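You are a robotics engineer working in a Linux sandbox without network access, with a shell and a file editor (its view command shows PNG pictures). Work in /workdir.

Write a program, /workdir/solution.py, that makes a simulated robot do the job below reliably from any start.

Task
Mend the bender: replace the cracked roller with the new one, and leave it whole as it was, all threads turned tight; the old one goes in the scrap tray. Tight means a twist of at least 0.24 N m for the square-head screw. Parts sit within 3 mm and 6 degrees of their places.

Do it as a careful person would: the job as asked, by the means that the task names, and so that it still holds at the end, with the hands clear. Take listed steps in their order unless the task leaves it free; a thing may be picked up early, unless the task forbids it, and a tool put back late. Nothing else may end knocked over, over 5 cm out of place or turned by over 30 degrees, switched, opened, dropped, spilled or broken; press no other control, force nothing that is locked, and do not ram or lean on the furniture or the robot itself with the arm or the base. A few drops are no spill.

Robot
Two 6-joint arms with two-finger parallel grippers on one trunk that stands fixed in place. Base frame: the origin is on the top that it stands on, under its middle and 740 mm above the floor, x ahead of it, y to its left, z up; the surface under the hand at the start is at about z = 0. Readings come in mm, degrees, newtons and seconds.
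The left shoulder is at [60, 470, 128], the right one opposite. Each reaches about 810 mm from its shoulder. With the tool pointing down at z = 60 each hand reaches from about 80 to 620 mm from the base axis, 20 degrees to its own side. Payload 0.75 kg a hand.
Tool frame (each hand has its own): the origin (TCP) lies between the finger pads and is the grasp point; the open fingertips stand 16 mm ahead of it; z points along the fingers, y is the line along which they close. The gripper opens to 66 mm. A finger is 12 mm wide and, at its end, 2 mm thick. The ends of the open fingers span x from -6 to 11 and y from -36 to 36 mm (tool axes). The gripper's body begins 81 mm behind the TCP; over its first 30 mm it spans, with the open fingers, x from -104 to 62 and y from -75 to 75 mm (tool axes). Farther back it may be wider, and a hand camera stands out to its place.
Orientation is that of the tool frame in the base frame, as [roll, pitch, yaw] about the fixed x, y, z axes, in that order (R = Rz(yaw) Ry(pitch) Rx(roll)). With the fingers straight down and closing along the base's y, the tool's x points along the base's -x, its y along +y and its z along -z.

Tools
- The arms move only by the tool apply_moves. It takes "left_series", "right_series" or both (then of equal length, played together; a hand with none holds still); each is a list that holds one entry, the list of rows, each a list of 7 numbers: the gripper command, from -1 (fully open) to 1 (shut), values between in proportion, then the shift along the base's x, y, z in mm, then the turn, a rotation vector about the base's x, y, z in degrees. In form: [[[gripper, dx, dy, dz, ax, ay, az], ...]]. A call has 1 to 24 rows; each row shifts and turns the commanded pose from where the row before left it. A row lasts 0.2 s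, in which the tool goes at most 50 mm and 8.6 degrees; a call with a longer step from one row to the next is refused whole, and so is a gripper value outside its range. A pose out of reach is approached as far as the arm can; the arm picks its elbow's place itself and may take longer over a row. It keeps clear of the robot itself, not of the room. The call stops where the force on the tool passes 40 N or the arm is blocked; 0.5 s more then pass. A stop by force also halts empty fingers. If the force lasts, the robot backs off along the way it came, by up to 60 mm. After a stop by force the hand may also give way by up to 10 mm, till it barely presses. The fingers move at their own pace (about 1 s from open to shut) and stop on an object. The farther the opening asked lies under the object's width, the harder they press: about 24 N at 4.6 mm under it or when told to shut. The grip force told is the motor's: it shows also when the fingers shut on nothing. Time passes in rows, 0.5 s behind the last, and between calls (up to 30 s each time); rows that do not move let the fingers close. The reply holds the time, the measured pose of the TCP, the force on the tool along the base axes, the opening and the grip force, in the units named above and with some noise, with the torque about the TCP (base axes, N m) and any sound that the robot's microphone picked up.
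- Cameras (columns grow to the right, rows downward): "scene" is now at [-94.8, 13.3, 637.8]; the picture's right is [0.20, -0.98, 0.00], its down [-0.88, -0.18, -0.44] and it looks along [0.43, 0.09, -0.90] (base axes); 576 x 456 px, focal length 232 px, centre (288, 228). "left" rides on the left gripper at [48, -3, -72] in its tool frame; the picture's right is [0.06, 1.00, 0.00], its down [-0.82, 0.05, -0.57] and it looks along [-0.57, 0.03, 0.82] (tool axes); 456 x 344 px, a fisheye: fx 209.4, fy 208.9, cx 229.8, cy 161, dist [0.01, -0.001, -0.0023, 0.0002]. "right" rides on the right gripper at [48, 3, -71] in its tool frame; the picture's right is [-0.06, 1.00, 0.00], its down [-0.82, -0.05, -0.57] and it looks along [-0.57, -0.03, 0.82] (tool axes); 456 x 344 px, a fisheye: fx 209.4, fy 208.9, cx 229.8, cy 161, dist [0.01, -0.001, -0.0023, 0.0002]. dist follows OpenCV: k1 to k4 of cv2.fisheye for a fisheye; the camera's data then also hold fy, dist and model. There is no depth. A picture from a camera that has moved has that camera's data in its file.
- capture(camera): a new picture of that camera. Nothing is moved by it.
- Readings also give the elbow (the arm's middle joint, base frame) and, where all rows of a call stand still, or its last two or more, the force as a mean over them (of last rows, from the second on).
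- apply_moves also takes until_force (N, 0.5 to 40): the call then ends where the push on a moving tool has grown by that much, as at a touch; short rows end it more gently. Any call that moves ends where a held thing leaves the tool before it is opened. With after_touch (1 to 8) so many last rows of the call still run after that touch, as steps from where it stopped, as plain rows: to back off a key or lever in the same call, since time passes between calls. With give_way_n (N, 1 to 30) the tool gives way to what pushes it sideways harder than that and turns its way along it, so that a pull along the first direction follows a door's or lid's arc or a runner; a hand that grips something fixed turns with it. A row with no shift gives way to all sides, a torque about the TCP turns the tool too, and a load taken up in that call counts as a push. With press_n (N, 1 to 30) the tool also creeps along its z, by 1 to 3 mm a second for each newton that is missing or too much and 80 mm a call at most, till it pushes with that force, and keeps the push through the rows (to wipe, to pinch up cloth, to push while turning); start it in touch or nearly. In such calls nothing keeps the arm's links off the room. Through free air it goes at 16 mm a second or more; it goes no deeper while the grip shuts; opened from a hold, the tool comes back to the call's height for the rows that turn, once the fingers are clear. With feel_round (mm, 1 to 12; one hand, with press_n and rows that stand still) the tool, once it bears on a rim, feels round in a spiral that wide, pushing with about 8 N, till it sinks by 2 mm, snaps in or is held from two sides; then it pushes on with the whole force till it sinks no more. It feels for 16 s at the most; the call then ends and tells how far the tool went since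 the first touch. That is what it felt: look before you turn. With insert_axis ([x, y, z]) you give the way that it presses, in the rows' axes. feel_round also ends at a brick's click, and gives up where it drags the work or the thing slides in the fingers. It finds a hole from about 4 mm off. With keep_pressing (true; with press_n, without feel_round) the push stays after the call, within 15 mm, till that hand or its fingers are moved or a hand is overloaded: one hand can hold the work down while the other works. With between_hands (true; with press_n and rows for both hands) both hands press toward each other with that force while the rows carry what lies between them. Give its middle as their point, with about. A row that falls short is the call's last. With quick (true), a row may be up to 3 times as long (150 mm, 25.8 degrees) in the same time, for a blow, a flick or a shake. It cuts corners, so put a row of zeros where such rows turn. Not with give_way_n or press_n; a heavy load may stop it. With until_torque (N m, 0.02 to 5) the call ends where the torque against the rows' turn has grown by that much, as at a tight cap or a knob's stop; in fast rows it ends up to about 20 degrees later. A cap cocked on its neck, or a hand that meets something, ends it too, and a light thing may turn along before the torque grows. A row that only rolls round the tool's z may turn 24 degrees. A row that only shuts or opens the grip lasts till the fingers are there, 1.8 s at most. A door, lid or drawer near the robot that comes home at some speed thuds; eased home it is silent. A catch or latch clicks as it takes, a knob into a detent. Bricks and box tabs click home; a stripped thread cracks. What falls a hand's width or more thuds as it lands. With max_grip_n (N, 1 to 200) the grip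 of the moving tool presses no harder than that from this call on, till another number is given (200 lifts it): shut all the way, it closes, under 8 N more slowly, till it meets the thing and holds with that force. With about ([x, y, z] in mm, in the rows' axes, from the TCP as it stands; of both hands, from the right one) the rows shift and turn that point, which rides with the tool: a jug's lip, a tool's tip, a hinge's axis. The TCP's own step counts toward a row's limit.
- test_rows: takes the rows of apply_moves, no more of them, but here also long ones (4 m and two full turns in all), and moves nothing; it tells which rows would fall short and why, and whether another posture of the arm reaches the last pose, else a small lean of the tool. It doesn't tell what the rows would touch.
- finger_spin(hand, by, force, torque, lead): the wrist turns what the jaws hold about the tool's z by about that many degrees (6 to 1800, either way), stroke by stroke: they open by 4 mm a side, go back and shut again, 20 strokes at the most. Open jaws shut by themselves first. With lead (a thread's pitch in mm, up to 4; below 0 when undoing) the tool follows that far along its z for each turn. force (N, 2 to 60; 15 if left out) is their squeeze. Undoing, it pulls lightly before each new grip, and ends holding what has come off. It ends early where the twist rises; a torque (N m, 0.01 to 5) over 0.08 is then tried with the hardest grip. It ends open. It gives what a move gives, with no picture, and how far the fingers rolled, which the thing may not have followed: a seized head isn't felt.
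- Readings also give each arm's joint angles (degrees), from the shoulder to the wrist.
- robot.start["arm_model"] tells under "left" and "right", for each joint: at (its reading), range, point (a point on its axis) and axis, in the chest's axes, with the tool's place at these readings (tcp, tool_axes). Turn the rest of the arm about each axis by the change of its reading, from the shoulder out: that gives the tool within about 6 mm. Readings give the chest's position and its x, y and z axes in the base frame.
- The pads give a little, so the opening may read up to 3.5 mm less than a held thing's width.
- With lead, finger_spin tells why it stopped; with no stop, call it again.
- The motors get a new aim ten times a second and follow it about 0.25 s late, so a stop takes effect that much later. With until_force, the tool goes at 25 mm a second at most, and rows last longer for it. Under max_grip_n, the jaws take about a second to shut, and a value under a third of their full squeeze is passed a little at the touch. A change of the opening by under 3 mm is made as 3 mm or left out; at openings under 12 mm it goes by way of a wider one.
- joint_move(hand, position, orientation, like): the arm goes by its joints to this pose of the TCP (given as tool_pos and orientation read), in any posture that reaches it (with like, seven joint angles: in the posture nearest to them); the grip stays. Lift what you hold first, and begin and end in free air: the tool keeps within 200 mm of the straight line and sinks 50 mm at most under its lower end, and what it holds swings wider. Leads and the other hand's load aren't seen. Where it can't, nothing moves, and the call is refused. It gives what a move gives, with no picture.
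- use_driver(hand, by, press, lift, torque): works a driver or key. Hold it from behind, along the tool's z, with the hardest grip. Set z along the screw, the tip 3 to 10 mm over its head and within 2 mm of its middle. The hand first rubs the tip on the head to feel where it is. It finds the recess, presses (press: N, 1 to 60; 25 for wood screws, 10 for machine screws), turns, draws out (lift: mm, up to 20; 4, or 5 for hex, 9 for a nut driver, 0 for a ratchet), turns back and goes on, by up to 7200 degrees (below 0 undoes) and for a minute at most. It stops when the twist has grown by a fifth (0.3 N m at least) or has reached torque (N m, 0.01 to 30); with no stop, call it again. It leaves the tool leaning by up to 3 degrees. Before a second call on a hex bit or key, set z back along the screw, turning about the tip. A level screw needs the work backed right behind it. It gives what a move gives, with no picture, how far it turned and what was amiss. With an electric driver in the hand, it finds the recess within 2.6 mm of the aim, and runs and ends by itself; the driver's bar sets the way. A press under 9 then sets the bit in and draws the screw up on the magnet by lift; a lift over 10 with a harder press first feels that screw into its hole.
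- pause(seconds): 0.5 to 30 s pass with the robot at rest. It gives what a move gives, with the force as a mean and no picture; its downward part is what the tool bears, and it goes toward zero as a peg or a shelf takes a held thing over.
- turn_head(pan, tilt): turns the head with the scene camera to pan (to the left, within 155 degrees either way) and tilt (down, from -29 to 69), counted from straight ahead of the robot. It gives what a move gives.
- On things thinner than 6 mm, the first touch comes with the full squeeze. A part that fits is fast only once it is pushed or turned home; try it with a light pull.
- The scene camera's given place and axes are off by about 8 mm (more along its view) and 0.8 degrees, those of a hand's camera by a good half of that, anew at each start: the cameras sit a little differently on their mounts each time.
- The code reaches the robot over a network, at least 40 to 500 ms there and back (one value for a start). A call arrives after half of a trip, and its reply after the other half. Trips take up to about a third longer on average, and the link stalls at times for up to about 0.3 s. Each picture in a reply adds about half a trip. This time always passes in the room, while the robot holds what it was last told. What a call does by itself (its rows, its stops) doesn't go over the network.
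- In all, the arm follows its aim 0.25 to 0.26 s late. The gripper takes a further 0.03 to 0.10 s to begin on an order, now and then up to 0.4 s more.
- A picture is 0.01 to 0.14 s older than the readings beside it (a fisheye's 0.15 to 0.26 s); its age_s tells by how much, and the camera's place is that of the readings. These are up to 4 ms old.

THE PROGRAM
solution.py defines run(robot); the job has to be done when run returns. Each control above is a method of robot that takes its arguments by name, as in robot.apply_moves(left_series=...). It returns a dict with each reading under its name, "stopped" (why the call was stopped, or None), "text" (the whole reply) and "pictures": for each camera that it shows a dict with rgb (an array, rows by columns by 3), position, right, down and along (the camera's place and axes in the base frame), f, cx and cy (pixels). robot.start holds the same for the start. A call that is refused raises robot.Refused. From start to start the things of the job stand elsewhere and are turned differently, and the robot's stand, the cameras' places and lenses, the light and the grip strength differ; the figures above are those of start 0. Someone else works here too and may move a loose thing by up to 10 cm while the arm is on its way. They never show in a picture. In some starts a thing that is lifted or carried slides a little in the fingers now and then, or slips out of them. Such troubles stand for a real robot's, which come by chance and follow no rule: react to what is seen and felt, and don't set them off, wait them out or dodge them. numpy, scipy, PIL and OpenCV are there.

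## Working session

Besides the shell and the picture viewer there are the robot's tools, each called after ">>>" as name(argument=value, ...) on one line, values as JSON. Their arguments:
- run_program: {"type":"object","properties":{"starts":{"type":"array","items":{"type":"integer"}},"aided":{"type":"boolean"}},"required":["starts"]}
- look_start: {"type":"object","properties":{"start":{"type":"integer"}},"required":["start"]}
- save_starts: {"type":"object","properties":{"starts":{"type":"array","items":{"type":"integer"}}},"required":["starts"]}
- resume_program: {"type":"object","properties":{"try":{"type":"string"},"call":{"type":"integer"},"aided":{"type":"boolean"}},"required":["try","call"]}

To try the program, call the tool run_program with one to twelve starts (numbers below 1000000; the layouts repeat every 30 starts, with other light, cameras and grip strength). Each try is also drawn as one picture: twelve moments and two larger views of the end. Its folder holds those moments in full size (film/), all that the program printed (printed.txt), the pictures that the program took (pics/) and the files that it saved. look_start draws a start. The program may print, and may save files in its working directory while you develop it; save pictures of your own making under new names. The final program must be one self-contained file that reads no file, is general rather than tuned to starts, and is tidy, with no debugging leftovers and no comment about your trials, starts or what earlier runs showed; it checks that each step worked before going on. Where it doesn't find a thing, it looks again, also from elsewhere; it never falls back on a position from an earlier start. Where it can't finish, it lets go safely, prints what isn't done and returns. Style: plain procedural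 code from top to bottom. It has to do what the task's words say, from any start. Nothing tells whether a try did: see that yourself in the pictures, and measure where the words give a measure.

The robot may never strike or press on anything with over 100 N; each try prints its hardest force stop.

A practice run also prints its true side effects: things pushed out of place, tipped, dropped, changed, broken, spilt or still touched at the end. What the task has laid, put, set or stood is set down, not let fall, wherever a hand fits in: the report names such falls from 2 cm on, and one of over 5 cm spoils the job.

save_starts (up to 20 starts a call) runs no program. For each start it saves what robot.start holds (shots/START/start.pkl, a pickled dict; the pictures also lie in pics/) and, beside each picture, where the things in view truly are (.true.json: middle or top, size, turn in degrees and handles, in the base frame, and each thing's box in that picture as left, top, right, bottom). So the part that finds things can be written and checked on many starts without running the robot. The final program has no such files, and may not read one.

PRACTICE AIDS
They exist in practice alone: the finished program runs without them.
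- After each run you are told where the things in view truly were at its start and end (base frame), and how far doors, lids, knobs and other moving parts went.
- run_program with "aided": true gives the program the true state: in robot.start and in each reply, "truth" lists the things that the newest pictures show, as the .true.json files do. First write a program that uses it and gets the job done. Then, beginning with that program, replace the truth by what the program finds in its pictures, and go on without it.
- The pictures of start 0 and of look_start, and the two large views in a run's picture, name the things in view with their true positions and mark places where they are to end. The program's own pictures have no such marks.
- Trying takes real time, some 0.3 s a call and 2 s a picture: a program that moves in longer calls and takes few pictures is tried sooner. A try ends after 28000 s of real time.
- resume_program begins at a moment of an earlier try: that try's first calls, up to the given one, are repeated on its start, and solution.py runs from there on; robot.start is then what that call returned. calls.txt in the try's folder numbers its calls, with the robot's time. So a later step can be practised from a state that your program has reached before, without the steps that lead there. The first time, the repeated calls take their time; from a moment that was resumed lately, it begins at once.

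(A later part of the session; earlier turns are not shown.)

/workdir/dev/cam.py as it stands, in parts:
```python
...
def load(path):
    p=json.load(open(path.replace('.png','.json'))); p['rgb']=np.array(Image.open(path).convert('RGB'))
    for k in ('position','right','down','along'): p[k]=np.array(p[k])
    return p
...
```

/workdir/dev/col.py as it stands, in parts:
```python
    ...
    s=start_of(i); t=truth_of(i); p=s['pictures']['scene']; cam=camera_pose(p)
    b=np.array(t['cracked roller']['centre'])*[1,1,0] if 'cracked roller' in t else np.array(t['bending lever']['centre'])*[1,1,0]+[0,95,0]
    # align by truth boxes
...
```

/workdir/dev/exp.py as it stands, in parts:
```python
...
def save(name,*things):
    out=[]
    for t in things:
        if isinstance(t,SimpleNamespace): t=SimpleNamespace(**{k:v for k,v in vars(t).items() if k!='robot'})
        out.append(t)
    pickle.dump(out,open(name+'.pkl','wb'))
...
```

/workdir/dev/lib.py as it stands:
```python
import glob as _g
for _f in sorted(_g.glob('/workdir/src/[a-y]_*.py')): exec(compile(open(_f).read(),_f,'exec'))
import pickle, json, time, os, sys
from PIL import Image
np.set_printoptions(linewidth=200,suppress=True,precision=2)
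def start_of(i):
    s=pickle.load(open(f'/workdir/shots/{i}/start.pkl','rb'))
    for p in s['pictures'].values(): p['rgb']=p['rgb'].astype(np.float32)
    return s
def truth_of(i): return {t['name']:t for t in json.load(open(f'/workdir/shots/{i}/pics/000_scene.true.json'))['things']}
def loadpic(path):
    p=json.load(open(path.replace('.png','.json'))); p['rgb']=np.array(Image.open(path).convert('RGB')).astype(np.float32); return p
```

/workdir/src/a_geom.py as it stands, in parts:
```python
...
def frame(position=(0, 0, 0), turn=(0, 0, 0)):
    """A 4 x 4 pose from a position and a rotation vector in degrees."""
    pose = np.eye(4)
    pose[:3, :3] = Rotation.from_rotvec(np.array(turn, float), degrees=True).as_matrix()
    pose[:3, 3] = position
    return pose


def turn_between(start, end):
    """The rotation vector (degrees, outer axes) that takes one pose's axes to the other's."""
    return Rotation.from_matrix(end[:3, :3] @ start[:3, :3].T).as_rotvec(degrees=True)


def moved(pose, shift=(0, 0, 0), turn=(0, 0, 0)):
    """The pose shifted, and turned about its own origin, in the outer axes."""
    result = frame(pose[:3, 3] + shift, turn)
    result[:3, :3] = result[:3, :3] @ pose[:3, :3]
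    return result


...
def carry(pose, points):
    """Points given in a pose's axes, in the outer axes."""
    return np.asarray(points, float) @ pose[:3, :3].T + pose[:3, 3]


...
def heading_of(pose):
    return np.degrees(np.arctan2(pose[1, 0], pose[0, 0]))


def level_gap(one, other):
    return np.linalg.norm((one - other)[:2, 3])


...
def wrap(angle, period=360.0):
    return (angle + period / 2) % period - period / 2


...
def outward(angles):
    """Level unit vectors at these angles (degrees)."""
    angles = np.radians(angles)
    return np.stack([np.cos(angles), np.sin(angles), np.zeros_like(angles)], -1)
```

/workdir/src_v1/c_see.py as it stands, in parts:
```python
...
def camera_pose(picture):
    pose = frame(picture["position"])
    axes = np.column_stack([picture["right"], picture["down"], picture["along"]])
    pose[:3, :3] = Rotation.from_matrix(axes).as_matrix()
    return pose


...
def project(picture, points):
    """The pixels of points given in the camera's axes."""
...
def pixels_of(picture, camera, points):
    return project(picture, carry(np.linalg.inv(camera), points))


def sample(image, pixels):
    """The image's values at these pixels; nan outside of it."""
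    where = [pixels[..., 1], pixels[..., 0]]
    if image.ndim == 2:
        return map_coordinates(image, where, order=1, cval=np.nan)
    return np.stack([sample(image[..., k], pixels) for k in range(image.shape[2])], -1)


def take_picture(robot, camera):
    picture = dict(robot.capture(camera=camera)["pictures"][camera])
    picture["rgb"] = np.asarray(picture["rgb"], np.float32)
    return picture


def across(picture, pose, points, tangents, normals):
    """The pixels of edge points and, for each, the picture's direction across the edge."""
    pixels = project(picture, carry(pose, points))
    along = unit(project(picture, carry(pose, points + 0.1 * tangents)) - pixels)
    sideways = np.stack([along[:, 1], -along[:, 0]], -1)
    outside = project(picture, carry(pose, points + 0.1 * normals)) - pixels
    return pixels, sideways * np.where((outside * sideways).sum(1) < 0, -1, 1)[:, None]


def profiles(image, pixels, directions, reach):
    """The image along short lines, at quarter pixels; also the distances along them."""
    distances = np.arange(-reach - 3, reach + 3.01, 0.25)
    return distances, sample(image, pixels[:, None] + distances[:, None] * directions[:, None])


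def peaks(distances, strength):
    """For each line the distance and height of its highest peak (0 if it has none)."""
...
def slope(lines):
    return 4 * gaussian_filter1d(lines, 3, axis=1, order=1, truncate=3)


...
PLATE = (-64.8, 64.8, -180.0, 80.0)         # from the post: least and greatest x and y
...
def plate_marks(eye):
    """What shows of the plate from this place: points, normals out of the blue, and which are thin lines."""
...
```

```bash
cd /workdir && cat > src/d_find.py <<'E'


# ---------------------------------------------------------------- searching a picture

PLATE_PATTERN = [("blue", PLATE, 2), ("blue", (-90, 90, -205, 105), -1), ("red", (-30, 30, -230, -150), 2),
                 ("yellow", (-35, 35, -35, 35), 2)]
TRAY_PATTERN = [("red", (-75, 75, -60, 60), 2), ("red", (-100, 100, -85, 85), -1), ("wood", (-75, 75, -60, 60), -1)]
KEY_PATTERN = [("yellow", (-36, 36, -10, 10), 2), ("yellow", (-50, 50, -24, 24), -1)]
LEVER_PATTERN = [("steel", (-11, 11, -160, -20), 0.5), ("wood", (-11, 11, -212, 20), -0.5), ("blue", (-11, 11, -212, 20), -0.5),
                 ("red", (-11, 11, -212, -160), 2), ("red", (-24, 24, -230, -140), -1), ("yellow", (-16, 16, -16, 16), 0.5)]


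def ramp(values, low, high):
    return np.clip((values - low) / (high - low), 0, 1)


def tints(rgb):
    """How much each pixel looks like each of the materials, from 0 to 1."""
    logs = np.log(rgb + 10)
    warm, sunny = logs[..., 0] - logs[..., 1], logs[..., 1] - logs[..., 2]
    red, yellow = ramp(warm - sunny, 0.3, 0.55), ramp(sunny - warm, 0.25, 0.45)
    shares = {"red": red, "yellow": yellow, "blue": ramp(-warm - sunny, 0.15, 0.3),
              "steel": ramp(np.abs(warm + sunny), 0.28, 0.12), "rust": ramp(warm, 0.3, 0.45) * (1 - red) * (1 - yellow),
              "wood": ramp(warm + sunny, 0.15, 0.3) * ramp(warm, 0.4, 0.3) * (1 - yellow)}
    return {name: np.nan_to_num(share).astype(np.float32) for name, share in shares.items()}


def plan_view(picture, middle, half, step):
    """The picture as seen from above on the level plane through middle: the grid's points and their colours."""
    axis = step * np.arange(-(half // step), half // step + 1)
    grid = np.stack(np.meshgrid(axis, axis, 0.0, indexing="ij"), -1)[:, :, 0] + middle
    return grid, sample(picture["rgb"], pixels_of(picture, picture["camera"], grid))


def shifted(image, offset):
    """The image's values so many cells farther on."""
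    return cv2.warpAffine(image, np.float32([[1, 0, -offset[1]], [0, 1, -offset[0]]]), image.shape[::-1])


def best_match(picture, middle, half, step, pattern, headings):
    """Where a pattern of coloured boxes fits best: its pose at z = 0, and its score by the first box's area."""
    shares = tints(plan_view(picture, middle, half, step)[1])
    centre, options = half // step, []
    for heading in headings:
        turn, score = cv2.getRotationMatrix2D((centre, centre), -heading, 1.0), 0.0
        for tint, (x0, x1, y0, y1), weight in pattern:
            size = (int((y1 - y0) / step) | 1, int((x1 - x0) / step) | 1)
            means = cv2.blur(cv2.warpAffine(shares[tint], turn, shares[tint].shape), size)
            score += weight * (x1 - x0) * (y1 - y0) * shifted(means, np.array([x0 + x1, y0 + y1]) / 2 / step)
        place = step * (np.array(np.unravel_index(score.argmax(), score.shape)) - centre)
        options.append((frame((*middle[:2], 0), (0, 0, heading)) @ frame((*place, 0)), score.max()))
    pose, score = max(options, key=lambda option: option[1])
    return pose, score / np.diff(pattern[0][1])[[0, 2]].prod()


def best_ring(picture, middle, half, step, tint):
    """Where a roller's face of this tint fits best on the level plane through middle, and its score."""
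    grid, rgb = plan_view(picture, middle, half, step)
    share, (along_x, along_y) = tints(rgb)[tint], np.gradient(np.log(rgb + 20), axis=(0, 1))
    rays, edges, face = outward(np.arange(0.0, 360, 15)), 0.0, 0.0
    for ray in rays:
        edge = np.nan_to_num(ramp(np.linalg.norm(along_x * ray[0] + along_y * ray[1], axis=-1), 0, 0.16)).astype(np.float32)
        edges += sum(weight * shifted(edge, radius * ray / step) for radius, weight in ((25, 0.6), (11, 0.4), (18, -0.7)))
        face += shifted(share, 18 * ray / step)
    score = edges * face / len(rays) ** 2
    return grid.reshape(-1, 3)[score.argmax()], score.max()
E
python - <<'E'
s=open('/workdir/src/c_see.py').read()
old=s[s.index("def take_picture"):s.index("def across")]
new='''def take_picture(robot, camera):
    picture = dict(robot.capture(camera=camera)["pictures"][camera])
    return dict(picture, rgb=np.asarray(picture["rgb"], np.float32), camera=camera_pose(picture))


'''
open('/workdir/src/c_see.py','w').write(s.replace(old,new))
E
cat > dev/t_scene.py <<'E'
exec(open('/workdir/dev/lib.py').read())
def ev(p,t,tag):
    p['camera']=camera_pose(p); t0=time.time()
    b,sb=best_match(p,(220,0,12),480,3,PLATE_PATTERN,range(0,360,3)); t1=time.time()-t0
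    tb=np.array(t['bending lever']['centre'])[:2]+[0,95]; d=b[:2,3]-tb
    tr,st=best_match(p,(220,0,22),540,3,TRAY_PATTERN,range(0,180,5))
    k,sk=best_match(p,(200,0,112),480,3,KEY_PATTERN,range(0,180,15))
    r,sr=best_ring(p,(220,0,22),500,2,'steel')
    def e(n,x): return (x[:2]-np.array(t[n]['centre'])[:2]-d).round() if n in t else None
    print(tag,f'plate {d.round()} {heading_of(b):.0f} {sb:.2f} | tray',e('scrap tray',tr[:3,3]),f"{wrap(heading_of(tr)-t['scrap tray']['yaw'],180):.0f} {st:.2f} | key",e('box key',k[:3,3]),f"{wrap(heading_of(k)-t.get('box key',{'yaw':0})['yaw'],180):.0f} {sk:.2f} | new",e('new roller',r),f'{sr:.2f}  {time.time()-t0:.1f}s')
for i in range(30): ev(start_of(i)['pictures']['scene'],truth_of(i),i)
E
python dev/t_scene.py
```

```text
0 plate [-4. 12.] 0 0.81 | tray [7. 3.] 2 0.88 | key [-2.  7.] -1 0.39 | new [ 4. -2.] 0.94  1.1s
1 plate [6. 3.] 0 0.82 | tray [0. 3.] -1 0.90 | key [  8. -17.] -4 0.47 | new [ 2. -8.] 0.95  1.1s
2 plate [ 3. -4.] 0 0.83 | tray [8. 4.] -2 0.83 | key [-3.  2.] -5 0.48 | new [ 1. -6.] 0.93  1.1s
3 plate [ 20. -11.] 0 0.81 | tray [12.  4.] -2 0.85 | key [-80. 339.] 25 0.22 | new [ 2. -4.] 0.89  1.4s
4 plate [-1.  3.] 0 0.74 | tray [8. 8.] 1 0.87 | key [-2.  3.] -5 0.28 | new [ 5. -1.] 0.40  1.3s
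5 plate [-9. -6.] 0 0.85 | tray [ 5. -1.] 1 0.89 | key [ 3. -1.] -4 0.28 | new [ 0. -2.] 0.89  1.4s
6 plate [11.  6.] 0 0.79 | tray [8. 1.] 0 0.85 | key [-3.  3.] -7 0.36 | new [-1. -4.] 0.94  0.8s
7 plate [-2. 13.] 3 0.81 | tray [0. 2.] 0 0.90 | key [7. 5.] -1 0.44 | new [ 6. -4.] 0.95  1.1s
8 plate [-5. -4.] 0 0.74 | tray [1. 6.] -1 0.88 | key [ 17. -18.] -2 0.43 | new [-2. -5.] 0.97  1.0s
9 plate [ 8. -3.] 0 0.79 | tray [12. -7.] -3 0.88 | key [-6. 10.] 4 0.55 | new [3. 0.] 0.97  1.1s
10 plate [-8.  6.] 0 0.81 | tray [ 6. -1.] 0 0.86 | key [-177.  206.] 21 0.22 | new [ 5. -2.] 0.97  1.1s
11 plate [-6.  6.] 3 0.70 | tray [ 2. -6.] 1 0.84 | key [2. 4.] 5 0.39 | new [ 8. -6.] 0.92  0.9s
12 plate [-14.   6.] 3 0.79 | tray [  3. -12.] -1 0.90 | key [15. -8.] -3 0.41 | new [13. -6.] 0.96  1.1s
13 plate [-2.  0.] 0 0.84 | tray [3. 3.] -2 0.88 | key [-6.  5.] 1 0.38 | new [ 0. -2.] 0.94  1.2s
14 plate [18. -9.] 0 0.83 | tray [ 8. 12.] 0 0.88 | key [-191.  277.] -21 0.26 | new [-1. -8.] 0.96  1.1s
15 plate [-19.  -6.] 0 0.86 | tray [8. 2.] 1 0.86 | key [-8. 10.] 3 0.23 | new [-1.  0.] 0.97  1.0s
16 plate [10.  1.] 0 0.78 | tray [7. 3.] 0 0.90 | key [-76. 330.] 35 0.25 | new [ 1. -4.] 0.87  1.7s
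17 plate [-2.  2.] 0 0.85 | tray [5. 3.] -2 0.91 | key [-9. 10.] 7 0.57 | new [ 1. -5.] 0.97  1.0s
18 plate [-14.  13.] 0 0.76 | tray [4. 4.] -1 0.88 | key [-5.  8.] 12 0.45 | new [ 7. -2.] 0.96  1.1s
19 plate [-7.  3.] 0 0.79 | tray [10. -3.] 1 0.86 | key [-138.  284.] 37 0.24 | new [2. 2.] 0.89  1.1s
20 plate [-9. 12.] 0 0.84 | tray [ 6. -4.] 2 0.88 | key [-0.  2.] 3 0.32 | new [ 0. -1.] 0.79  1.1s
21 plate [-9.  4.] 3 0.77 | tray [3. 4.] -2 0.85 | key [-131.  278.] 55 0.23 | new [ 7. -7.] 0.96  1.1s
22 plate [7. 4.] 0 0.79 | tray [ 7. 11.] -2 0.83 | key [-7.  4.] 1 0.38 | new [ 0. -5.] 0.90  1.0s
23 plate [5. 6.] 3 0.75 | tray [ 5. 11.] 2 0.82 | key [-103.  276.] 17 0.26 | new [  6. -17.] 0.95  1.1s
24 plate [3. 5.] 3 0.80 | tray [ 1. -3.] 3 0.86 | key [-96. 334.] 14 0.29 | new [ 8. -6.] 0.94  1.0s
25 plate [-1. 19.] 0 0.79 | tray [9. 0.] -2 0.86 | key [-11.   4.] 1 0.41 | new [ 0. -2.] 0.95  1.3s
26 plate [7. 5.] 0 0.81 | tray [5. 6.] 0 0.88 | key [-205.  225.] 22 0.26 | new [ 1. -4.] 0.96  1.3s
27 plate [-8. -2.] 0 0.78 | tray [ 6. -9.] -2 0.82 | key [-7. -2.] -3 0.52 | new [-4.  3.] 0.96  0.9s
28 plate [-9.  6.] 0 0.77 | tray [ 7. -4.] 2 0.89 | key [-3.  4.] -1 0.59 | new [ 1. -3.] 0.97  1.2s
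29 plate [-5.  0.] 0 0.83 | tray [ 6. -4.] 2 0.86 | key [  1. -10.] -4 0.22 | new [2. 1.] 0.97  1.5s
```

```bash
cd /workdir && cat > dev/t_key.py <<'E'
exec(open('/workdir/dev/lib.py').read())
ims=[]
for i in (0,3,4,5,10,14,15,16,19,21,24,29):
    p=start_of(i)['pictures']['scene']; p['camera']=camera_pose(p); k=truth_of(i)['box key']
    g,rgb=plan_view(p,(*k['centre'][:2],110),100,1); s=tints(rgb)
    ims.append(np.vstack([np.nan_to_num(rgb)[::-1,::-1],np.repeat(s['yellow'][::-1,::-1,None]*255,3,2)]))
print(k)
Image.fromarray(np.vstack([np.hstack(ims[:6]),np.hstack(ims[6:])]).astype(np.uint8)).save('pics/v1.png')
E
python dev/t_key.py
```

```text
{'name': 'box key', 'centre': [300.0, -308.0, 63.0], 'size': [85.0, 24.0, 110.0], 'yaw': -86.0, 'tilt': 0, 'foot_top_z': [8.0, 118.0], 'box': [442, 158, 490, 189]}
```

View /workdir/pics/v1.png

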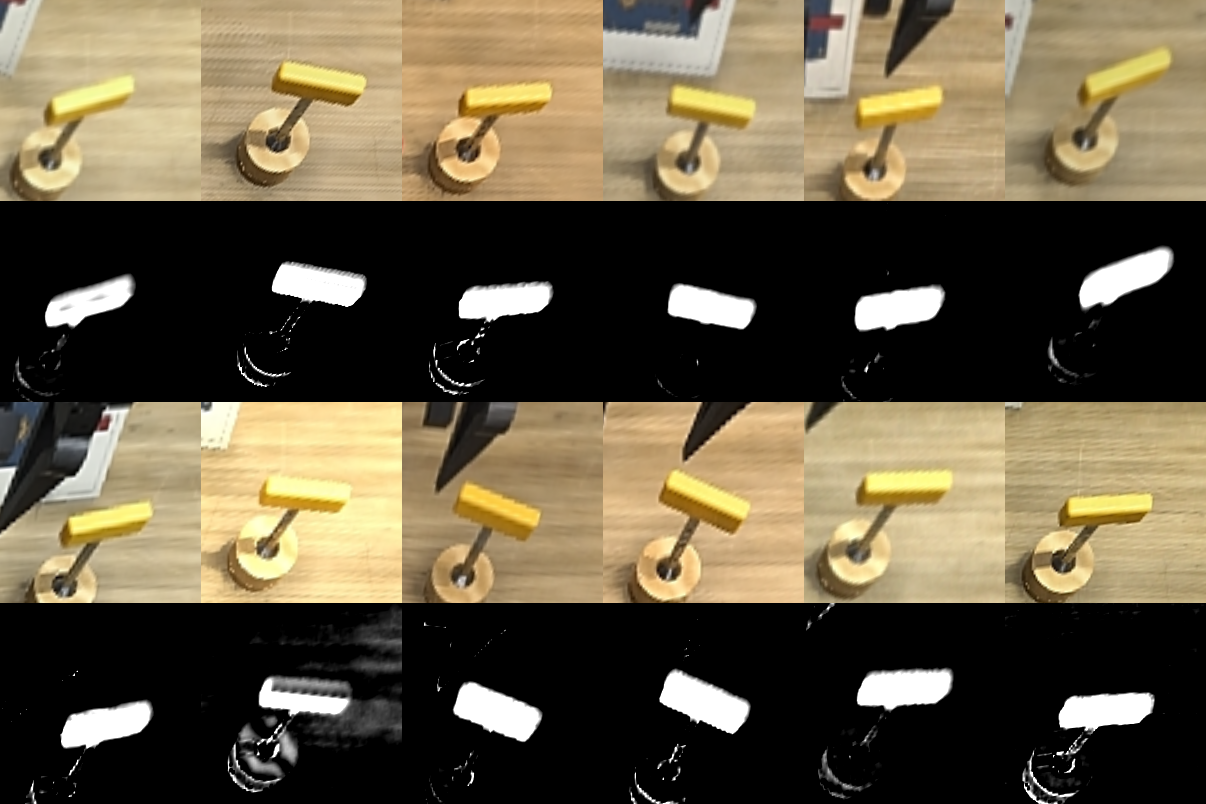

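```bash
cd /workdir && sed -i 's/KEY_PATTERN = .*/KEY_PATTERN = [("yellow", (-43, 43, -15, 15), 1.5), ("yellow", (-58, 58, -30, 30), -0.5)]/' src/d_find.py && cat >> src/d_find.py <<'E'


# ---------------------------------------------------------------- fitting a part's outline

def blank_fingers(picture, mount, width):
    """Blank out what the fingers hide and what lies outside the lens's circle."""
    hidden = np.zeros(picture["rgb"].shape[:2], np.uint8)
    for side in (-1, 1):
        outline = np.array(FINGER_SHAPE) + (0, width / 2, 0)
        corners = pixels_of(picture, mount, outline * (1, side, 1))
        border = [(corners[-1, 0] + side * 300, corners[-1, 1] - 40), (corners[0, 0] + side * 300, 500), (corners[0, 0], 500)]
        cv2.fillPoly(hidden, [np.vstack([corners, border]).round().astype(np.int32)], 1)
    rows, columns = np.indices(hidden.shape)
    hidden[np.hypot(columns - hidden.shape[1] / 2, rows - hidden.shape[0] / 2) > 222] = 1
    return np.where(hidden[..., None], np.nan, picture["rgb"])


FINGER_SHAPE = [(-35.7, 8.8, -55.1), (-5.4, 0.9, 6.7), (0, 0, 16), (9, 0, 16), (19.9, 28.9, -45.6)]


def circle_edges(radius, height, angles):
    normals = outward(np.array(angles, float))
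    return radius * normals + height * UP, normals


def drop_to_foot(points, normals, eye, foot):
    """Turn a top's rim into the outline of the upright body: where the side shows, its foot is the edge."""
    points = points.copy()
    points[((eye - points) * normals).sum(1) > 0, 2] = foot
    return points, normals


def roller_outline(eye):
    return [circle_edges(24.6, 22, range(0, 360, 6)), circle_edges(11.1, 22, range(0, 360, 12))]


def disc_outline(eye):
    return [drop_to_foot(*circle_edges(19, 7.6, range(0, 360, 8)), eye, 0)]


def lever_outline(eye):
    def sides(ys, height):
        return np.array([[(11 * side, y, height), (side, 0, 0)] for side in (-1, 1) for y in ys], float).transpose(1, 0, 2)

    collar = np.array([[(x, -160, 40 + np.sqrt(121 - x * x)), (0, 1, 0)] for x in range(-8, 9, 2)]).transpose(1, 0, 2)
    return [drop_to_foot(*sides(range(-156, -26, 4), 46), eye, 34), sides(range(-204, -163, 5), 40), collar,
            drop_to_foot(*circle_edges(22, 46, range(-52, 233, 4)), eye, 34)]


def fit_outline(picture, image, guess, outline, spread, reaches):
    """Refine a part's pose on its edges in the image; returns it and the share of the edges in view that agree."""
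    start = np.linalg.inv(picture["camera"]) @ guess
    points, normals = map(np.vstack, zip(*outline(np.linalg.inv(start)[:3, 3])))
    tangents, values = np.cross(normals, UP), np.zeros(6)
    for reach in reaches:
        pixels, directions = across(picture, start @ frame(values[:3], values[3:]), points, tangents, normals)
        distances, lines = profiles(image, pixels, directions, reach)
        nearness = np.exp(-0.5 * (distances / reach) ** 2)
        distance, height = peaks(distances, np.linalg.norm(slope(lines), axis=-1) * nearness)
        good, in_view = height > 0.03, np.isfinite(lines[:, len(distances) // 2, 0])
        if good.sum() < 12:
            return guess, 0.0
        seen = (pixels + distance[:, None] * directions)[good]

        def misses(values):
            placed = carry(start @ frame(values[:3], values[3:]), points[good])
            return ((project(picture, placed) - seen) * directions[good]).sum(1)

        values, miss = fit(misses, values, max(reach / 4, 0.6), spread)
    return guess @ frame(values[:3], values[3:]), (np.abs(miss) < 0.8).sum() / max(in_view.sum(), 30)
E
cat > dev/data.py <<'E'
exec(open('/workdir/dev/lib.py').read())
import glob
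def records(pats):
    for pat in pats:
      for f in sorted(glob.glob(f'/workdir/runs/{pat}/meta.pkl')):
        for m in pickle.load(open(f,'rb')):
            m['run']=f.split('/')[-2]
            p=dict(m['pic']); p['rgb']=p['rgb'].astype(np.float32); p['camera']=m.get('camera',camera_pose(p))
            if m['name']!='scene':
                if 'tool' not in m: continue
                m['raw']=p['rgb']; p['rgb']=blank_fingers(p,np.linalg.inv(m['tool'])@m['camera'],m['width'])
            m['p']=p; yield m
def t_roller(m,age):
    t=m['truth'].get('cracked roller' if age=='old' else 'new roller')
    return None if t is None else frame(np.array(t['centre'])-[0,0,11])
def t_lever(m):
    t=m['truth']['bending lever']; return frame(t['centre'],(0,0,t['yaw']+90))@frame((0,95.25,-32))
def draw(m,pose,outline,scale=3,half=90,centre=None):
    p=m['p']; pts=np.vstack([a for a,b in outline((np.linalg.inv(pose)@p['camera'])[:3,3])]); px=pixels_of(p,p['camera'],carry(pose,pts))
    im=np.where(np.isnan(p['rgb']),m.get('raw',p['rgb'])*0.5+[40,0,40],p['rgb']); im=(255*(im/255)**0.7).astype(np.uint8); im=cv2.resize(im,None,fx=scale,fy=scale,interpolation=cv2.INTER_CUBIC)
    for x,y in (px+0.5)*scale-0.5:
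        if abs(x)<5000 and abs(y)<5000: cv2.circle(im,(int(round(x)),int(round(y))),1,(0,255,0),-1)
    if half:
        c=((px.mean(0) if centre is None else pixels_of(p,p['camera'],carry(pose,centre)))*scale); im=cv2.getRectSubPix(im,(int(2*half*scale),int(2*half*scale)),(float(round(c[0]))+.5,float(round(c[1]))+.5))
    cv2.putText(im,f"{m['run']} {m['call']}",(4,14),0,.45,(255,255,0),1); return im
def sheet(ims,cols,out='/workdir/pics/v1.png'):
    h=max(i.shape[0] for i in ims); w=max(i.shape[1] for i in ims); S=np.zeros((h*((len(ims)+cols-1)//cols),w*cols,3),np.uint8)
    for k,i in enumerate(ims): S[k//cols*h:k//cols*h+i.shape[0],k%cols*w:k%cols*w+i.shape[1]]=i
    Image.fromarray(S).save(out)
E
cat > dev/t_roll.py <<'E'
exec(open('/workdir/dev/data.py').read())
rng=np.random.default_rng(0); ims=[]; E={}
for m in records(['021*','022*']):
    st=m['stack']
    if m['name']=='scene' or not ('find_roller' in st or 'see_held_roller' in st): continue
    age='old' if 'scrap_old_roller' in st else 'new'
    if 'fit_new_roller' not in st and 'scrap_old_roller' not in st: age='new' if 'slide_on' in st else age
    T=t_roller(m,age); p=m['p']
    if T is None or level_gap(T,m['tool'])>40: continue
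    held='see_held_roller' in st
    if held: g=moved(T,rng.normal(0,2,3),rng.normal(0,2,3)); sc=1
    else:
        x,sc=best_ring(p,T[:3,3]+(*rng.normal(0,30,2),22+rng.normal(0,3)),110,1,'rust' if age=='old' else 'steel'); g=frame(x-22*UP)
    P,sh=fit_outline(p,np.log(p['rgb']+20),g,roller_outline,[8,8,6,6,6,.01] if held else [8,8,6,1,1,.01],(8,5,3,2,2))
    e=m['tool'][:3,:3].T@(P[:3,3]-T[:3,3]); tl=m['tool'][:3,:3].T@P[:3,2]*57.3
    key=(age,held,'post' if level_gap(T,m['bench'])<8 and T[2,3]<30 else '')
    if m['n']>95: E.setdefault(key,[]).append(np.r_[e,tl[:2],sh,sc])
    if sh<0.6 or sc<.5 or (m['n']>95 and np.abs(e).max()>2): print(m['run'],m['call'],key,m['n'],e,tl[:2],f'{sh:.2f} {sc:.2f}',m['truth']['cracked roller' if age=='old' else 'new roller']['tilt']); ims.append(draw(m,P,roller_outline,2,80))
for k,v in E.items(): print(k,len(v),np.mean(v,0),np.std(v,0))
sheet(ims[:16],4)
E
python dev/t_roll.py
```

```text
021_start0 95 ('old', True, 'post') 122 [-2.91 -0.42  1.81] [7.33 7.98] 0.54 1.00 0
021_start0 99 ('old', True, '') 94 [-2.12  0.79  5.  ] [14.95 -6.84] 0.59 1.00 0
021_start0 117 ('new', False, '') 171 [ 3.14  0.43 -2.83] [ 0.24 -0.58] 1.00 0.92 0
021_start0 120 ('new', False, '') 163 [ 2.52  0.17 -1.04] [0.41 0.03] 0.86 0.79 0
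021_start0 126 ('new', True, '') 108 [ 5.85  0.15 -3.17] [0.25 0.1 ] 0.78 1.00 0
021_start0 130 ('new', True, '') 107 [ 1.26  0.31 -2.42] [-0.33  0.36] 0.96 1.00 1
021_start0 133 ('new', True, '') 113 [ 1.54  0.34 -2.53] [-1.39  0.24] 0.96 1.00 2
021_start0 136 ('new', True, '') 112 [ 1.26 -0.3  -2.42] [-1.77  0.05] 0.89 1.00 3
021_start0 139 ('new', True, '') 111 [ 2.41  0.07 -2.81] [-1.89  0.06] 0.93 1.00 3
021_start0 154 ('new', False, 'post') 158 [ 1.13 -0.72 -4.27] [-0.1   0.45] 0.94 0.86 0
021_start0 157 ('new', False, 'post') 145 [ 1.01 -0.58 -2.56] [0.36 0.16] 0.89 0.73 0
022_start1 120 ('new', True, '') 48 [-5.41  0.28  2.18] [2.9  7.76] 0.27 1.00 0
022_start1 124 ('new', True, '') 33 [ 1.9   0.97 -0.49] [ 5.3  -2.27] 0.41 1.00 0
022_start1 127 ('new', True, '') 0 [ 1.1  -1.11 -1.93] [-3.26 -2.53] 0.20 1.00 1
022_start1 130 ('new', True, '') 0 [-7.26  3.02  2.21] [11.58 -5.14] 0.29 1.00 0
022_start1 133 ('new', True, '') 0 [-0.62 -0.47 -1.36] [ 5.19 -3.75] 0.19 1.00 0
022_start1 142 ('new', False, 'post') 165 [ 1.34 -0.47 -3.22] [-0.09  0.64] 0.98 0.88 0
022_start1 145 ('new', False, 'post') 154 [ 1.15 -0.46 -2.17] [0.88 0.85] 0.87 0.75 0
022_start3 88 ('old', True, 'post') 118 [ 2.16  0.23 -1.65] [0.6  0.49] 0.86 1.00 0
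022_start3 101 ('old', False, '') 108 [ 4.45 -1.93 -2.95] [ 0.36 -0.44] 0.88 0.68 0
022_start3 137 ('new', False, '') 148 [ 2.19 -0.15 -0.42] [-0.33  0.42] 0.96 0.93 0
022_start3 140 ('new', False, '') 120 [ 2.47  0.28 -0.65] [-0.02  0.25] 0.88 0.87 0
022_start3 150 ('new', True, '') 96 [ 2.27 -1.2  -0.3 ] [0.32 1.38] 0.84 1.00 0
022_start3 159 ('new', False, '') 148 [ 2.29  0.07 -0.93] [-0.77  0.47] 0.93 0.93 0
022_start3 162 ('new', False, '') 117 [ 2.41  0.54 -0.71] [-0.07  0.04] 0.90 0.76 0
022_start3 168 ('new', True, '') 84 [-2.8  -0.7   4.72] [2.32 9.45] 0.47 1.00 0
022_start3 182 ('new', False, '') 120 [ 2.42 -0.65 -3.  ] [-1.23  0.13] 0.98 0.94 0
022_start3 185 ('new', False, '') 105 [ 2.31 -0.52 -2.31] [1.45 1.59] 0.97 0.79 0
022_start3 195 ('new', True, '') 109 [-1.53 -1.11  0.96] [12.94 -8.14] 0.40 1.00 0
022_start3 198 ('new', True, '') 110 [-2.89  0.53  1.69] [-4.12  2.38] 0.54 1.00 0
022_start3 201 ('new', True, '') 104 [ 1.22  0.02 -1.87] [ 7.58 13.68] 0.42 1.00 3
022_start3 209 ('new', False, 'post') 170 [ 1.26 -0.31 -3.33] [-0.62 -0.03] 0.96 0.86 0
022_start3 212 ('new', False, 'post') 152 [ 1.12 -0.57 -2.5 ] [0.25 0.89] 0.89 0.74 0
022_start6 93 ('old', True, '') 50 [-0.83 -2.74  9.79] [7.27 9.11] 0.59 1.00 2
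022_start6 139 ('new', False, 'post') 171 [ 1.29  0.02 -3.21] [-0.47  0.05] 0.94 0.83 0
022_start6 142 ('new', False, 'post') 155 [ 1.24  0.09 -2.54] [0.13 0.57] 0.88 0.80 0
('old', False, 'post') 8 [ 1.22 -0.04 -1.54 -0.44  0.32  0.83  0.78] [0.37 0.2  0.36 1.48 0.5  0.02 0.05]
('old', True, 'post') 4 [ 0.62 -0.12 -0.72  2.49  2.24  0.77  1.  ] [2.05 0.43 1.47 2.8  3.33 0.13 0.  ]
('new', False, '') 8 [ 2.47  0.02 -1.49 -0.04  0.29  0.93  0.86] [0.27 0.4  0.98 0.75 0.58 0.05 0.07]
('new', True, '') 14 [ 1.04 -0.23 -1.25  0.49  1.75  0.77  1.  ] [1.96 0.63 1.44 4.27 4.7  0.19 0.  ]
('new', False, 'post') 8 [ 1.19 -0.37 -2.97  0.04  0.45  0.92  0.81] [0.1  0.27 0.63 0.45 0.33 0.04 0.06]
('old', False, '') 1 [ 4.45 -1.93 -2.95  0.36 -0.44  0.88  0.68] [0. 0. 0. 0. 0. 0. 0.]
```

View /workdir/pics/v1.png

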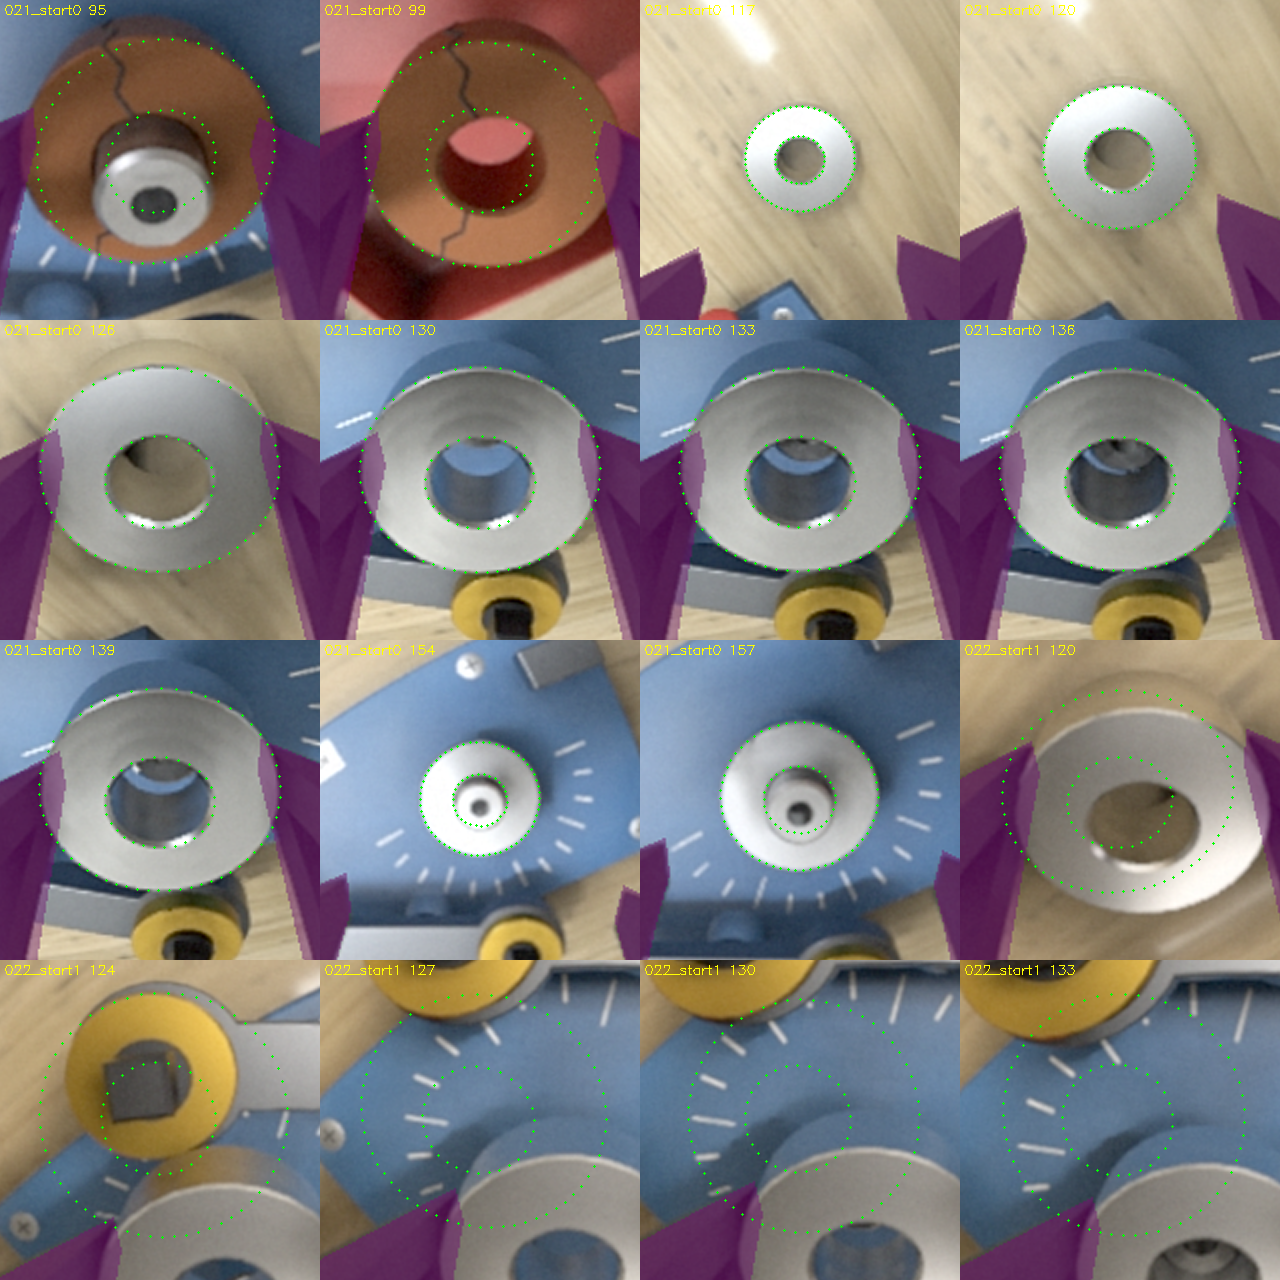

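```bash
cd /workdir && cat > dev/t_plate.py <<'E'
exec(open('/workdir/dev/data.py').read())
ims=[]
for m in records(['022_start1']):
    if m['name']=='right' and 100<m['call']<135:
        p=m['p']; print(m['call'],m['n'],m['tool'][:3,3],(m['camera']@np.linalg.inv(camera_pose(p)))[:3,3], (m['camera']-camera_pose(p))[:3,3],turn_between(camera_pose(p),m['camera']))
        ims.append(draw(m,m['bench'],lambda e:[plate_marks(e)[:2]],1,0))
sheet(ims,3)
E
python dev/t_plate.py
```

```text
111 68 [ 104.96 -245.32  142.61] [-27.27   2.04  17.53] [-7.48  2.56  3.16] [2.14 1.43 3.  ]
114 59 [ 102.87 -250.86   82.46] [-24.27   0.78  13.45] [-14.4    1.5    4.37] [1.71 0.19 1.87]
120 48 [ 109.53 -248.18   22.61] [-22.61   1.66  12.87] [-14.14   3.95   4.34] [1.68 0.05 1.68]
124 33 [202.49  42.69  91.4 ] [-34.28   3.83  15.94] [-34.11   9.96  15.19] [1.77 0.22 2.2 ]
127 0 [175.42  48.66  88.07] [-35.     3.6   15.75] [-34.95   8.31  15.1 ] [1.78 0.27 2.09]
130 0 [175.34  45.96  84.69] [-34.63   3.43  15.9 ] [-34.52   8.53  15.15] [1.74 0.27 2.13]
133 0 [175.39  47.16  72.42] [-34.59   3.44  15.85] [-34.64   8.8   15.28] [1.71 0.24 2.09]
```

View /workdir/pics/v1.png

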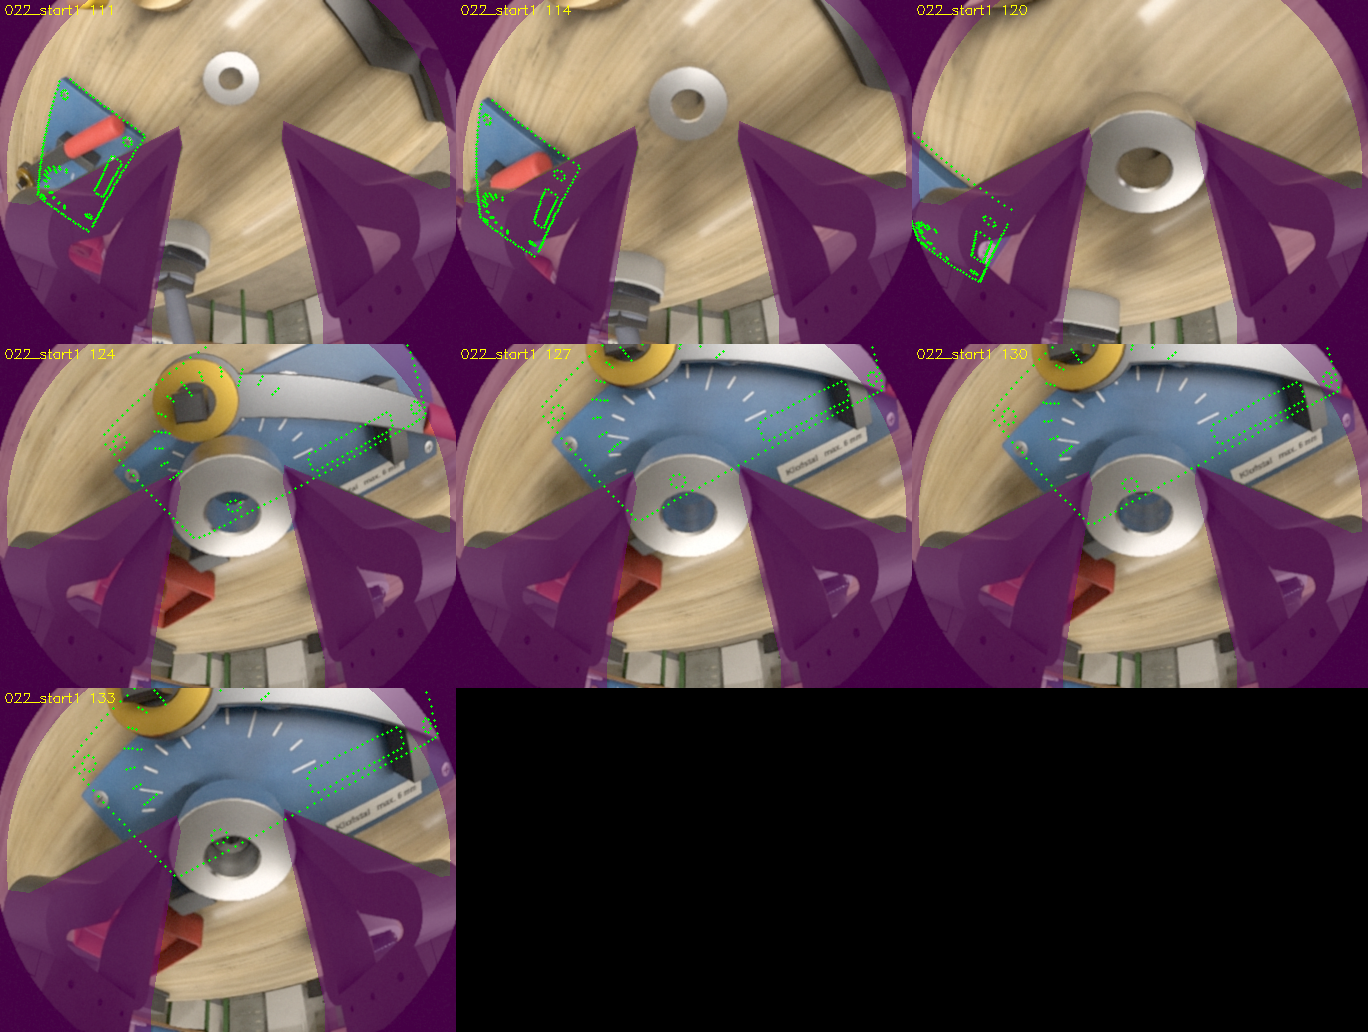

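```bash
cd /workdir && cat > dev/t_roll.py <<'E'
exec(open('/workdir/dev/data.py').read())
R=[m for m in records(['021*','022*']) if m['name']!='scene' and ('find_roller' in m['stack'] or 'see_held_roller' in m['stack'])]
for ro,ri in ((25,11.1),(25,10.75),(25,11.5),(24.8,11.1)):
  roller_outline=lambda eye:[circle_edges(ro, 22, range(0, 360, 6)), circle_edges(ri, 22, range(0, 360, 12))]
  rng=np.random.default_rng(0); ims=[]; E={}
  for m in R:
    st=m['stack']
    age='old' if 'scrap_old_roller' in st else 'new'
    T=t_roller(m,age); p=m['p']
    if T is None or level_gap(T,m['tool'])>15 or (m['run']=='022_start1' and 105<m['call']<140): continue
    held='see_held_roller' in st
    x,sc=best_ring(p,T[:3,3]+(*rng.normal(0,5 if held else 30,2),22+rng.normal(0,2)),50 if held else 110,1,'rust' if age=='old' else 'steel'); g=frame(x-22*UP)
    P,sh=fit_outline(p,np.log(p['rgb']+20),g,roller_outline,[8,8,6,4,4,.01] if held else [8,8,6,1,1,.01],(6,4,3,2,2))
    e=m['tool'][:3,:3].T@(P[:3,3]-T[:3,3]); tl=m['tool'][:3,:3].T@P[:3,2]*57.3
    near=level_gap(T,m['bench'])<8
    key=(age,held,near)
    E.setdefault(key,[]).append(np.r_[e,tl[:2],sh,sc])
    if ri==11.1 and ro==25 and (sh<0.6 or sc<.4 or (near and np.abs(e).max()>1.8)): print(m['run'],m['call'],key,m['n'],e,tl[:2],f'{sh:.2f} {sc:.2f}',m['truth']['cracked roller' if age=='old' else 'new roller']['tilt'])
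  print(ro,ri)
  for k,v in E.items(): print(k,len(v),np.mean(v,0),np.std(v,0))
E
python dev/t_roll.py
```

```text
021_start0 95 ('old', True, np.True_) 122 [ 0.48 -0.05 -0.2 ] [ 1.21 -0.35] 0.86 0.39 0
021_start0 139 ('new', True, np.True_) 111 [ 1.8   0.01 -1.81] [-1.95 -0.07] 0.90 0.68 3
022_start1 89 ('old', True, np.True_) 125 [ 0.45 -0.54 -0.08] [1.54 0.13] 0.86 0.35 0
022_start3 78 ('old', False, np.True_) 164 [-0.02  0.25  1.99] [-0.33 -0.65] 0.82 0.80 0
022_start3 88 ('old', True, np.True_) 118 [ 1.2   0.42 -0.34] [ 1.29 -0.34] 0.80 0.30 0
022_start6 89 ('old', True, np.True_) 129 [ 0.99  0.26 -0.15] [1.19 0.2 ] 0.82 0.40 0
25 11.1
('old', False, np.True_) 8 [ 0.52 -0.01  0.94 -0.33  0.34  0.83  0.79] [0.36 0.16 0.61 1.51 0.49 0.02 0.04]
('old', True, np.True_) 4 [ 0.78  0.02 -0.19  1.31 -0.09  0.83  0.36] [0.32 0.37 0.1  0.14 0.25 0.02 0.04]
('old', True, np.False_) 4 [ 2.9   0.24 -0.83  1.05  0.11  0.84  0.53] [2.56 0.95 0.7  0.3  0.91 0.03 0.1 ]
('old', False, np.False_) 8 [ 3.26 -1.04  1.45  0.15  0.05  0.9   0.71] [1.43 0.91 1.77 0.37 0.65 0.05 0.03]
('new', False, np.False_) 12 [1.67 0.6  1.15 0.11 0.23 0.93 0.85] [0.35 1.26 1.37 0.7  0.57 0.06 0.07]
('new', True, np.False_) 9 [ 2.62 -0.32 -0.49 -0.46  0.69  0.84  0.59] [1.1  1.96 1.18 0.72 0.56 0.04 0.07]
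('new', True, np.True_) 12 [ 1.1  -0.02 -1.29 -1.24  0.35  0.89  0.64] [0.35 0.43 0.36 0.86 0.52 0.04 0.04]
('new', False, np.True_) 8 [ 0.53 -0.31 -0.57  0.15  0.39  0.91  0.8 ] [0.11 0.25 0.41 0.49 0.32 0.03 0.06]
25 10.75
('old', False, np.True_) 8 [ 0.5  -0.02  0.97 -0.05  0.36  0.83  0.79] [0.36 0.16 0.58 1.57 0.51 0.02 0.04]
('old', True, np.True_) 4 [ 0.49 -0.    0.04  2.13  0.06  0.82  0.36] [0.46 0.35 0.23 0.39 0.12 0.03 0.04]
('old', True, np.False_) 4 [ 2.54  0.28 -0.49  1.97  0.13  0.76  0.53] [2.59 0.96 0.72 0.43 1.08 0.03 0.1 ]
('old', False, np.False_) 8 [ 3.3  -1.02  1.25  0.25  0.01  0.94  0.71] [1.43 0.89 1.77 0.41 0.59 0.03 0.03]
('new', False, np.False_) 12 [1.72 0.6  0.97 0.24 0.22 0.97 0.85] [0.37 1.27 1.36 0.7  0.53 0.03 0.07]
('new', True, np.False_) 9 [ 1.89 -0.38  0.33  0.99  0.45  0.76  0.59] [1.47 1.92 1.46 0.68 0.45 0.05 0.07]
('new', True, np.True_) 12 [ 0.75 -0.1  -0.93 -0.57  0.31  0.79  0.64] [0.42 0.44 0.46 0.84 0.7  0.04 0.04]
('new', False, np.True_) 8 [ 0.52 -0.3  -0.58  0.4   0.3   0.87  0.8 ] [0.13 0.24 0.44 0.58 0.35 0.04 0.06]
25 11.5
('old', False, np.True_) 8 [ 0.52 -0.01  0.93 -0.61  0.34  0.84  0.79] [0.38 0.16 0.64 1.45 0.5  0.02 0.04]
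('old', True, np.True_) 4 [ 1.06 -0.03 -0.47  0.44  0.49  0.8   0.36] [0.54 0.37 0.29 0.41 0.25 0.06 0.04]
('old', True, np.False_) 4 [ 2.75  0.21 -0.59  1.21  0.41  0.78  0.53] [2.62 0.96 0.75 0.43 0.5  0.04 0.1 ]
('old', False, np.False_) 8 [ 3.28 -1.05  1.42  0.02  0.08  0.77  0.71] [1.42 0.91 1.74 0.35 0.68 0.07 0.03]
('new', False, np.False_) 12 [ 1.65  0.62  1.18 -0.03  0.17  0.89  0.85] [0.33 1.25 1.39 0.67 0.53 0.05 0.07]
('new', True, np.False_) 9 [ 1.9  -0.35  0.26  0.23  1.2   0.79  0.59] [1.25 1.93 1.18 0.51 0.34 0.05 0.07]
('new', True, np.True_) 12 [ 0.26 -0.05 -0.39 -0.37  0.44  0.83  0.64] [0.49 0.39 0.51 0.77 0.47 0.05 0.04]
('new', False, np.True_) 8 [ 0.49 -0.32 -0.4  -0.08  0.54  0.92  0.8 ] [0.11 0.25 0.39 0.37 0.37 0.03 0.06]
24.8 11.1
('old', False, np.True_) 8 [ 0.87 -0.03 -0.3  -0.39  0.34  0.83  0.79] [0.36 0.18 0.46 1.49 0.5  0.02 0.04]
('old', True, np.True_) 4 [ 1.19 -0.   -0.83  1.09 -0.06  0.84  0.36] [0.39 0.38 0.14 0.19 0.25 0.01 0.04]
('old', True, np.False_) 4 [ 3.22  0.22 -1.35  1.01  0.11  0.85  0.53] [2.5  0.95 0.61 0.28 0.87 0.03 0.1 ]
('old', False, np.False_) 8 [ 3.57 -1.05  0.22  0.13  0.06  0.88  0.71] [1.42 0.89 1.73 0.37 0.66 0.06 0.03]
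('new', False, np.False_) 12 [ 2.03  0.63 -0.09  0.09  0.22  0.93  0.85] [0.34 1.26 1.31 0.69 0.56 0.06 0.07]
('new', True, np.False_) 9 [ 2.97 -0.28 -1.04 -0.53  0.79  0.83  0.59] [1.11 1.95 1.19 0.66 0.46 0.05 0.07]
('new', True, np.True_) 12 [ 1.2   0.   -1.59 -1.09  0.31  0.9   0.64] [0.53 0.42 0.51 0.76 0.6  0.04 0.04]
('new', False, np.True_) 8 [ 0.86 -0.34 -1.76  0.1   0.42  0.91  0.8 ] [0.1  0.26 0.49 0.47 0.32 0.04 0.06]
```

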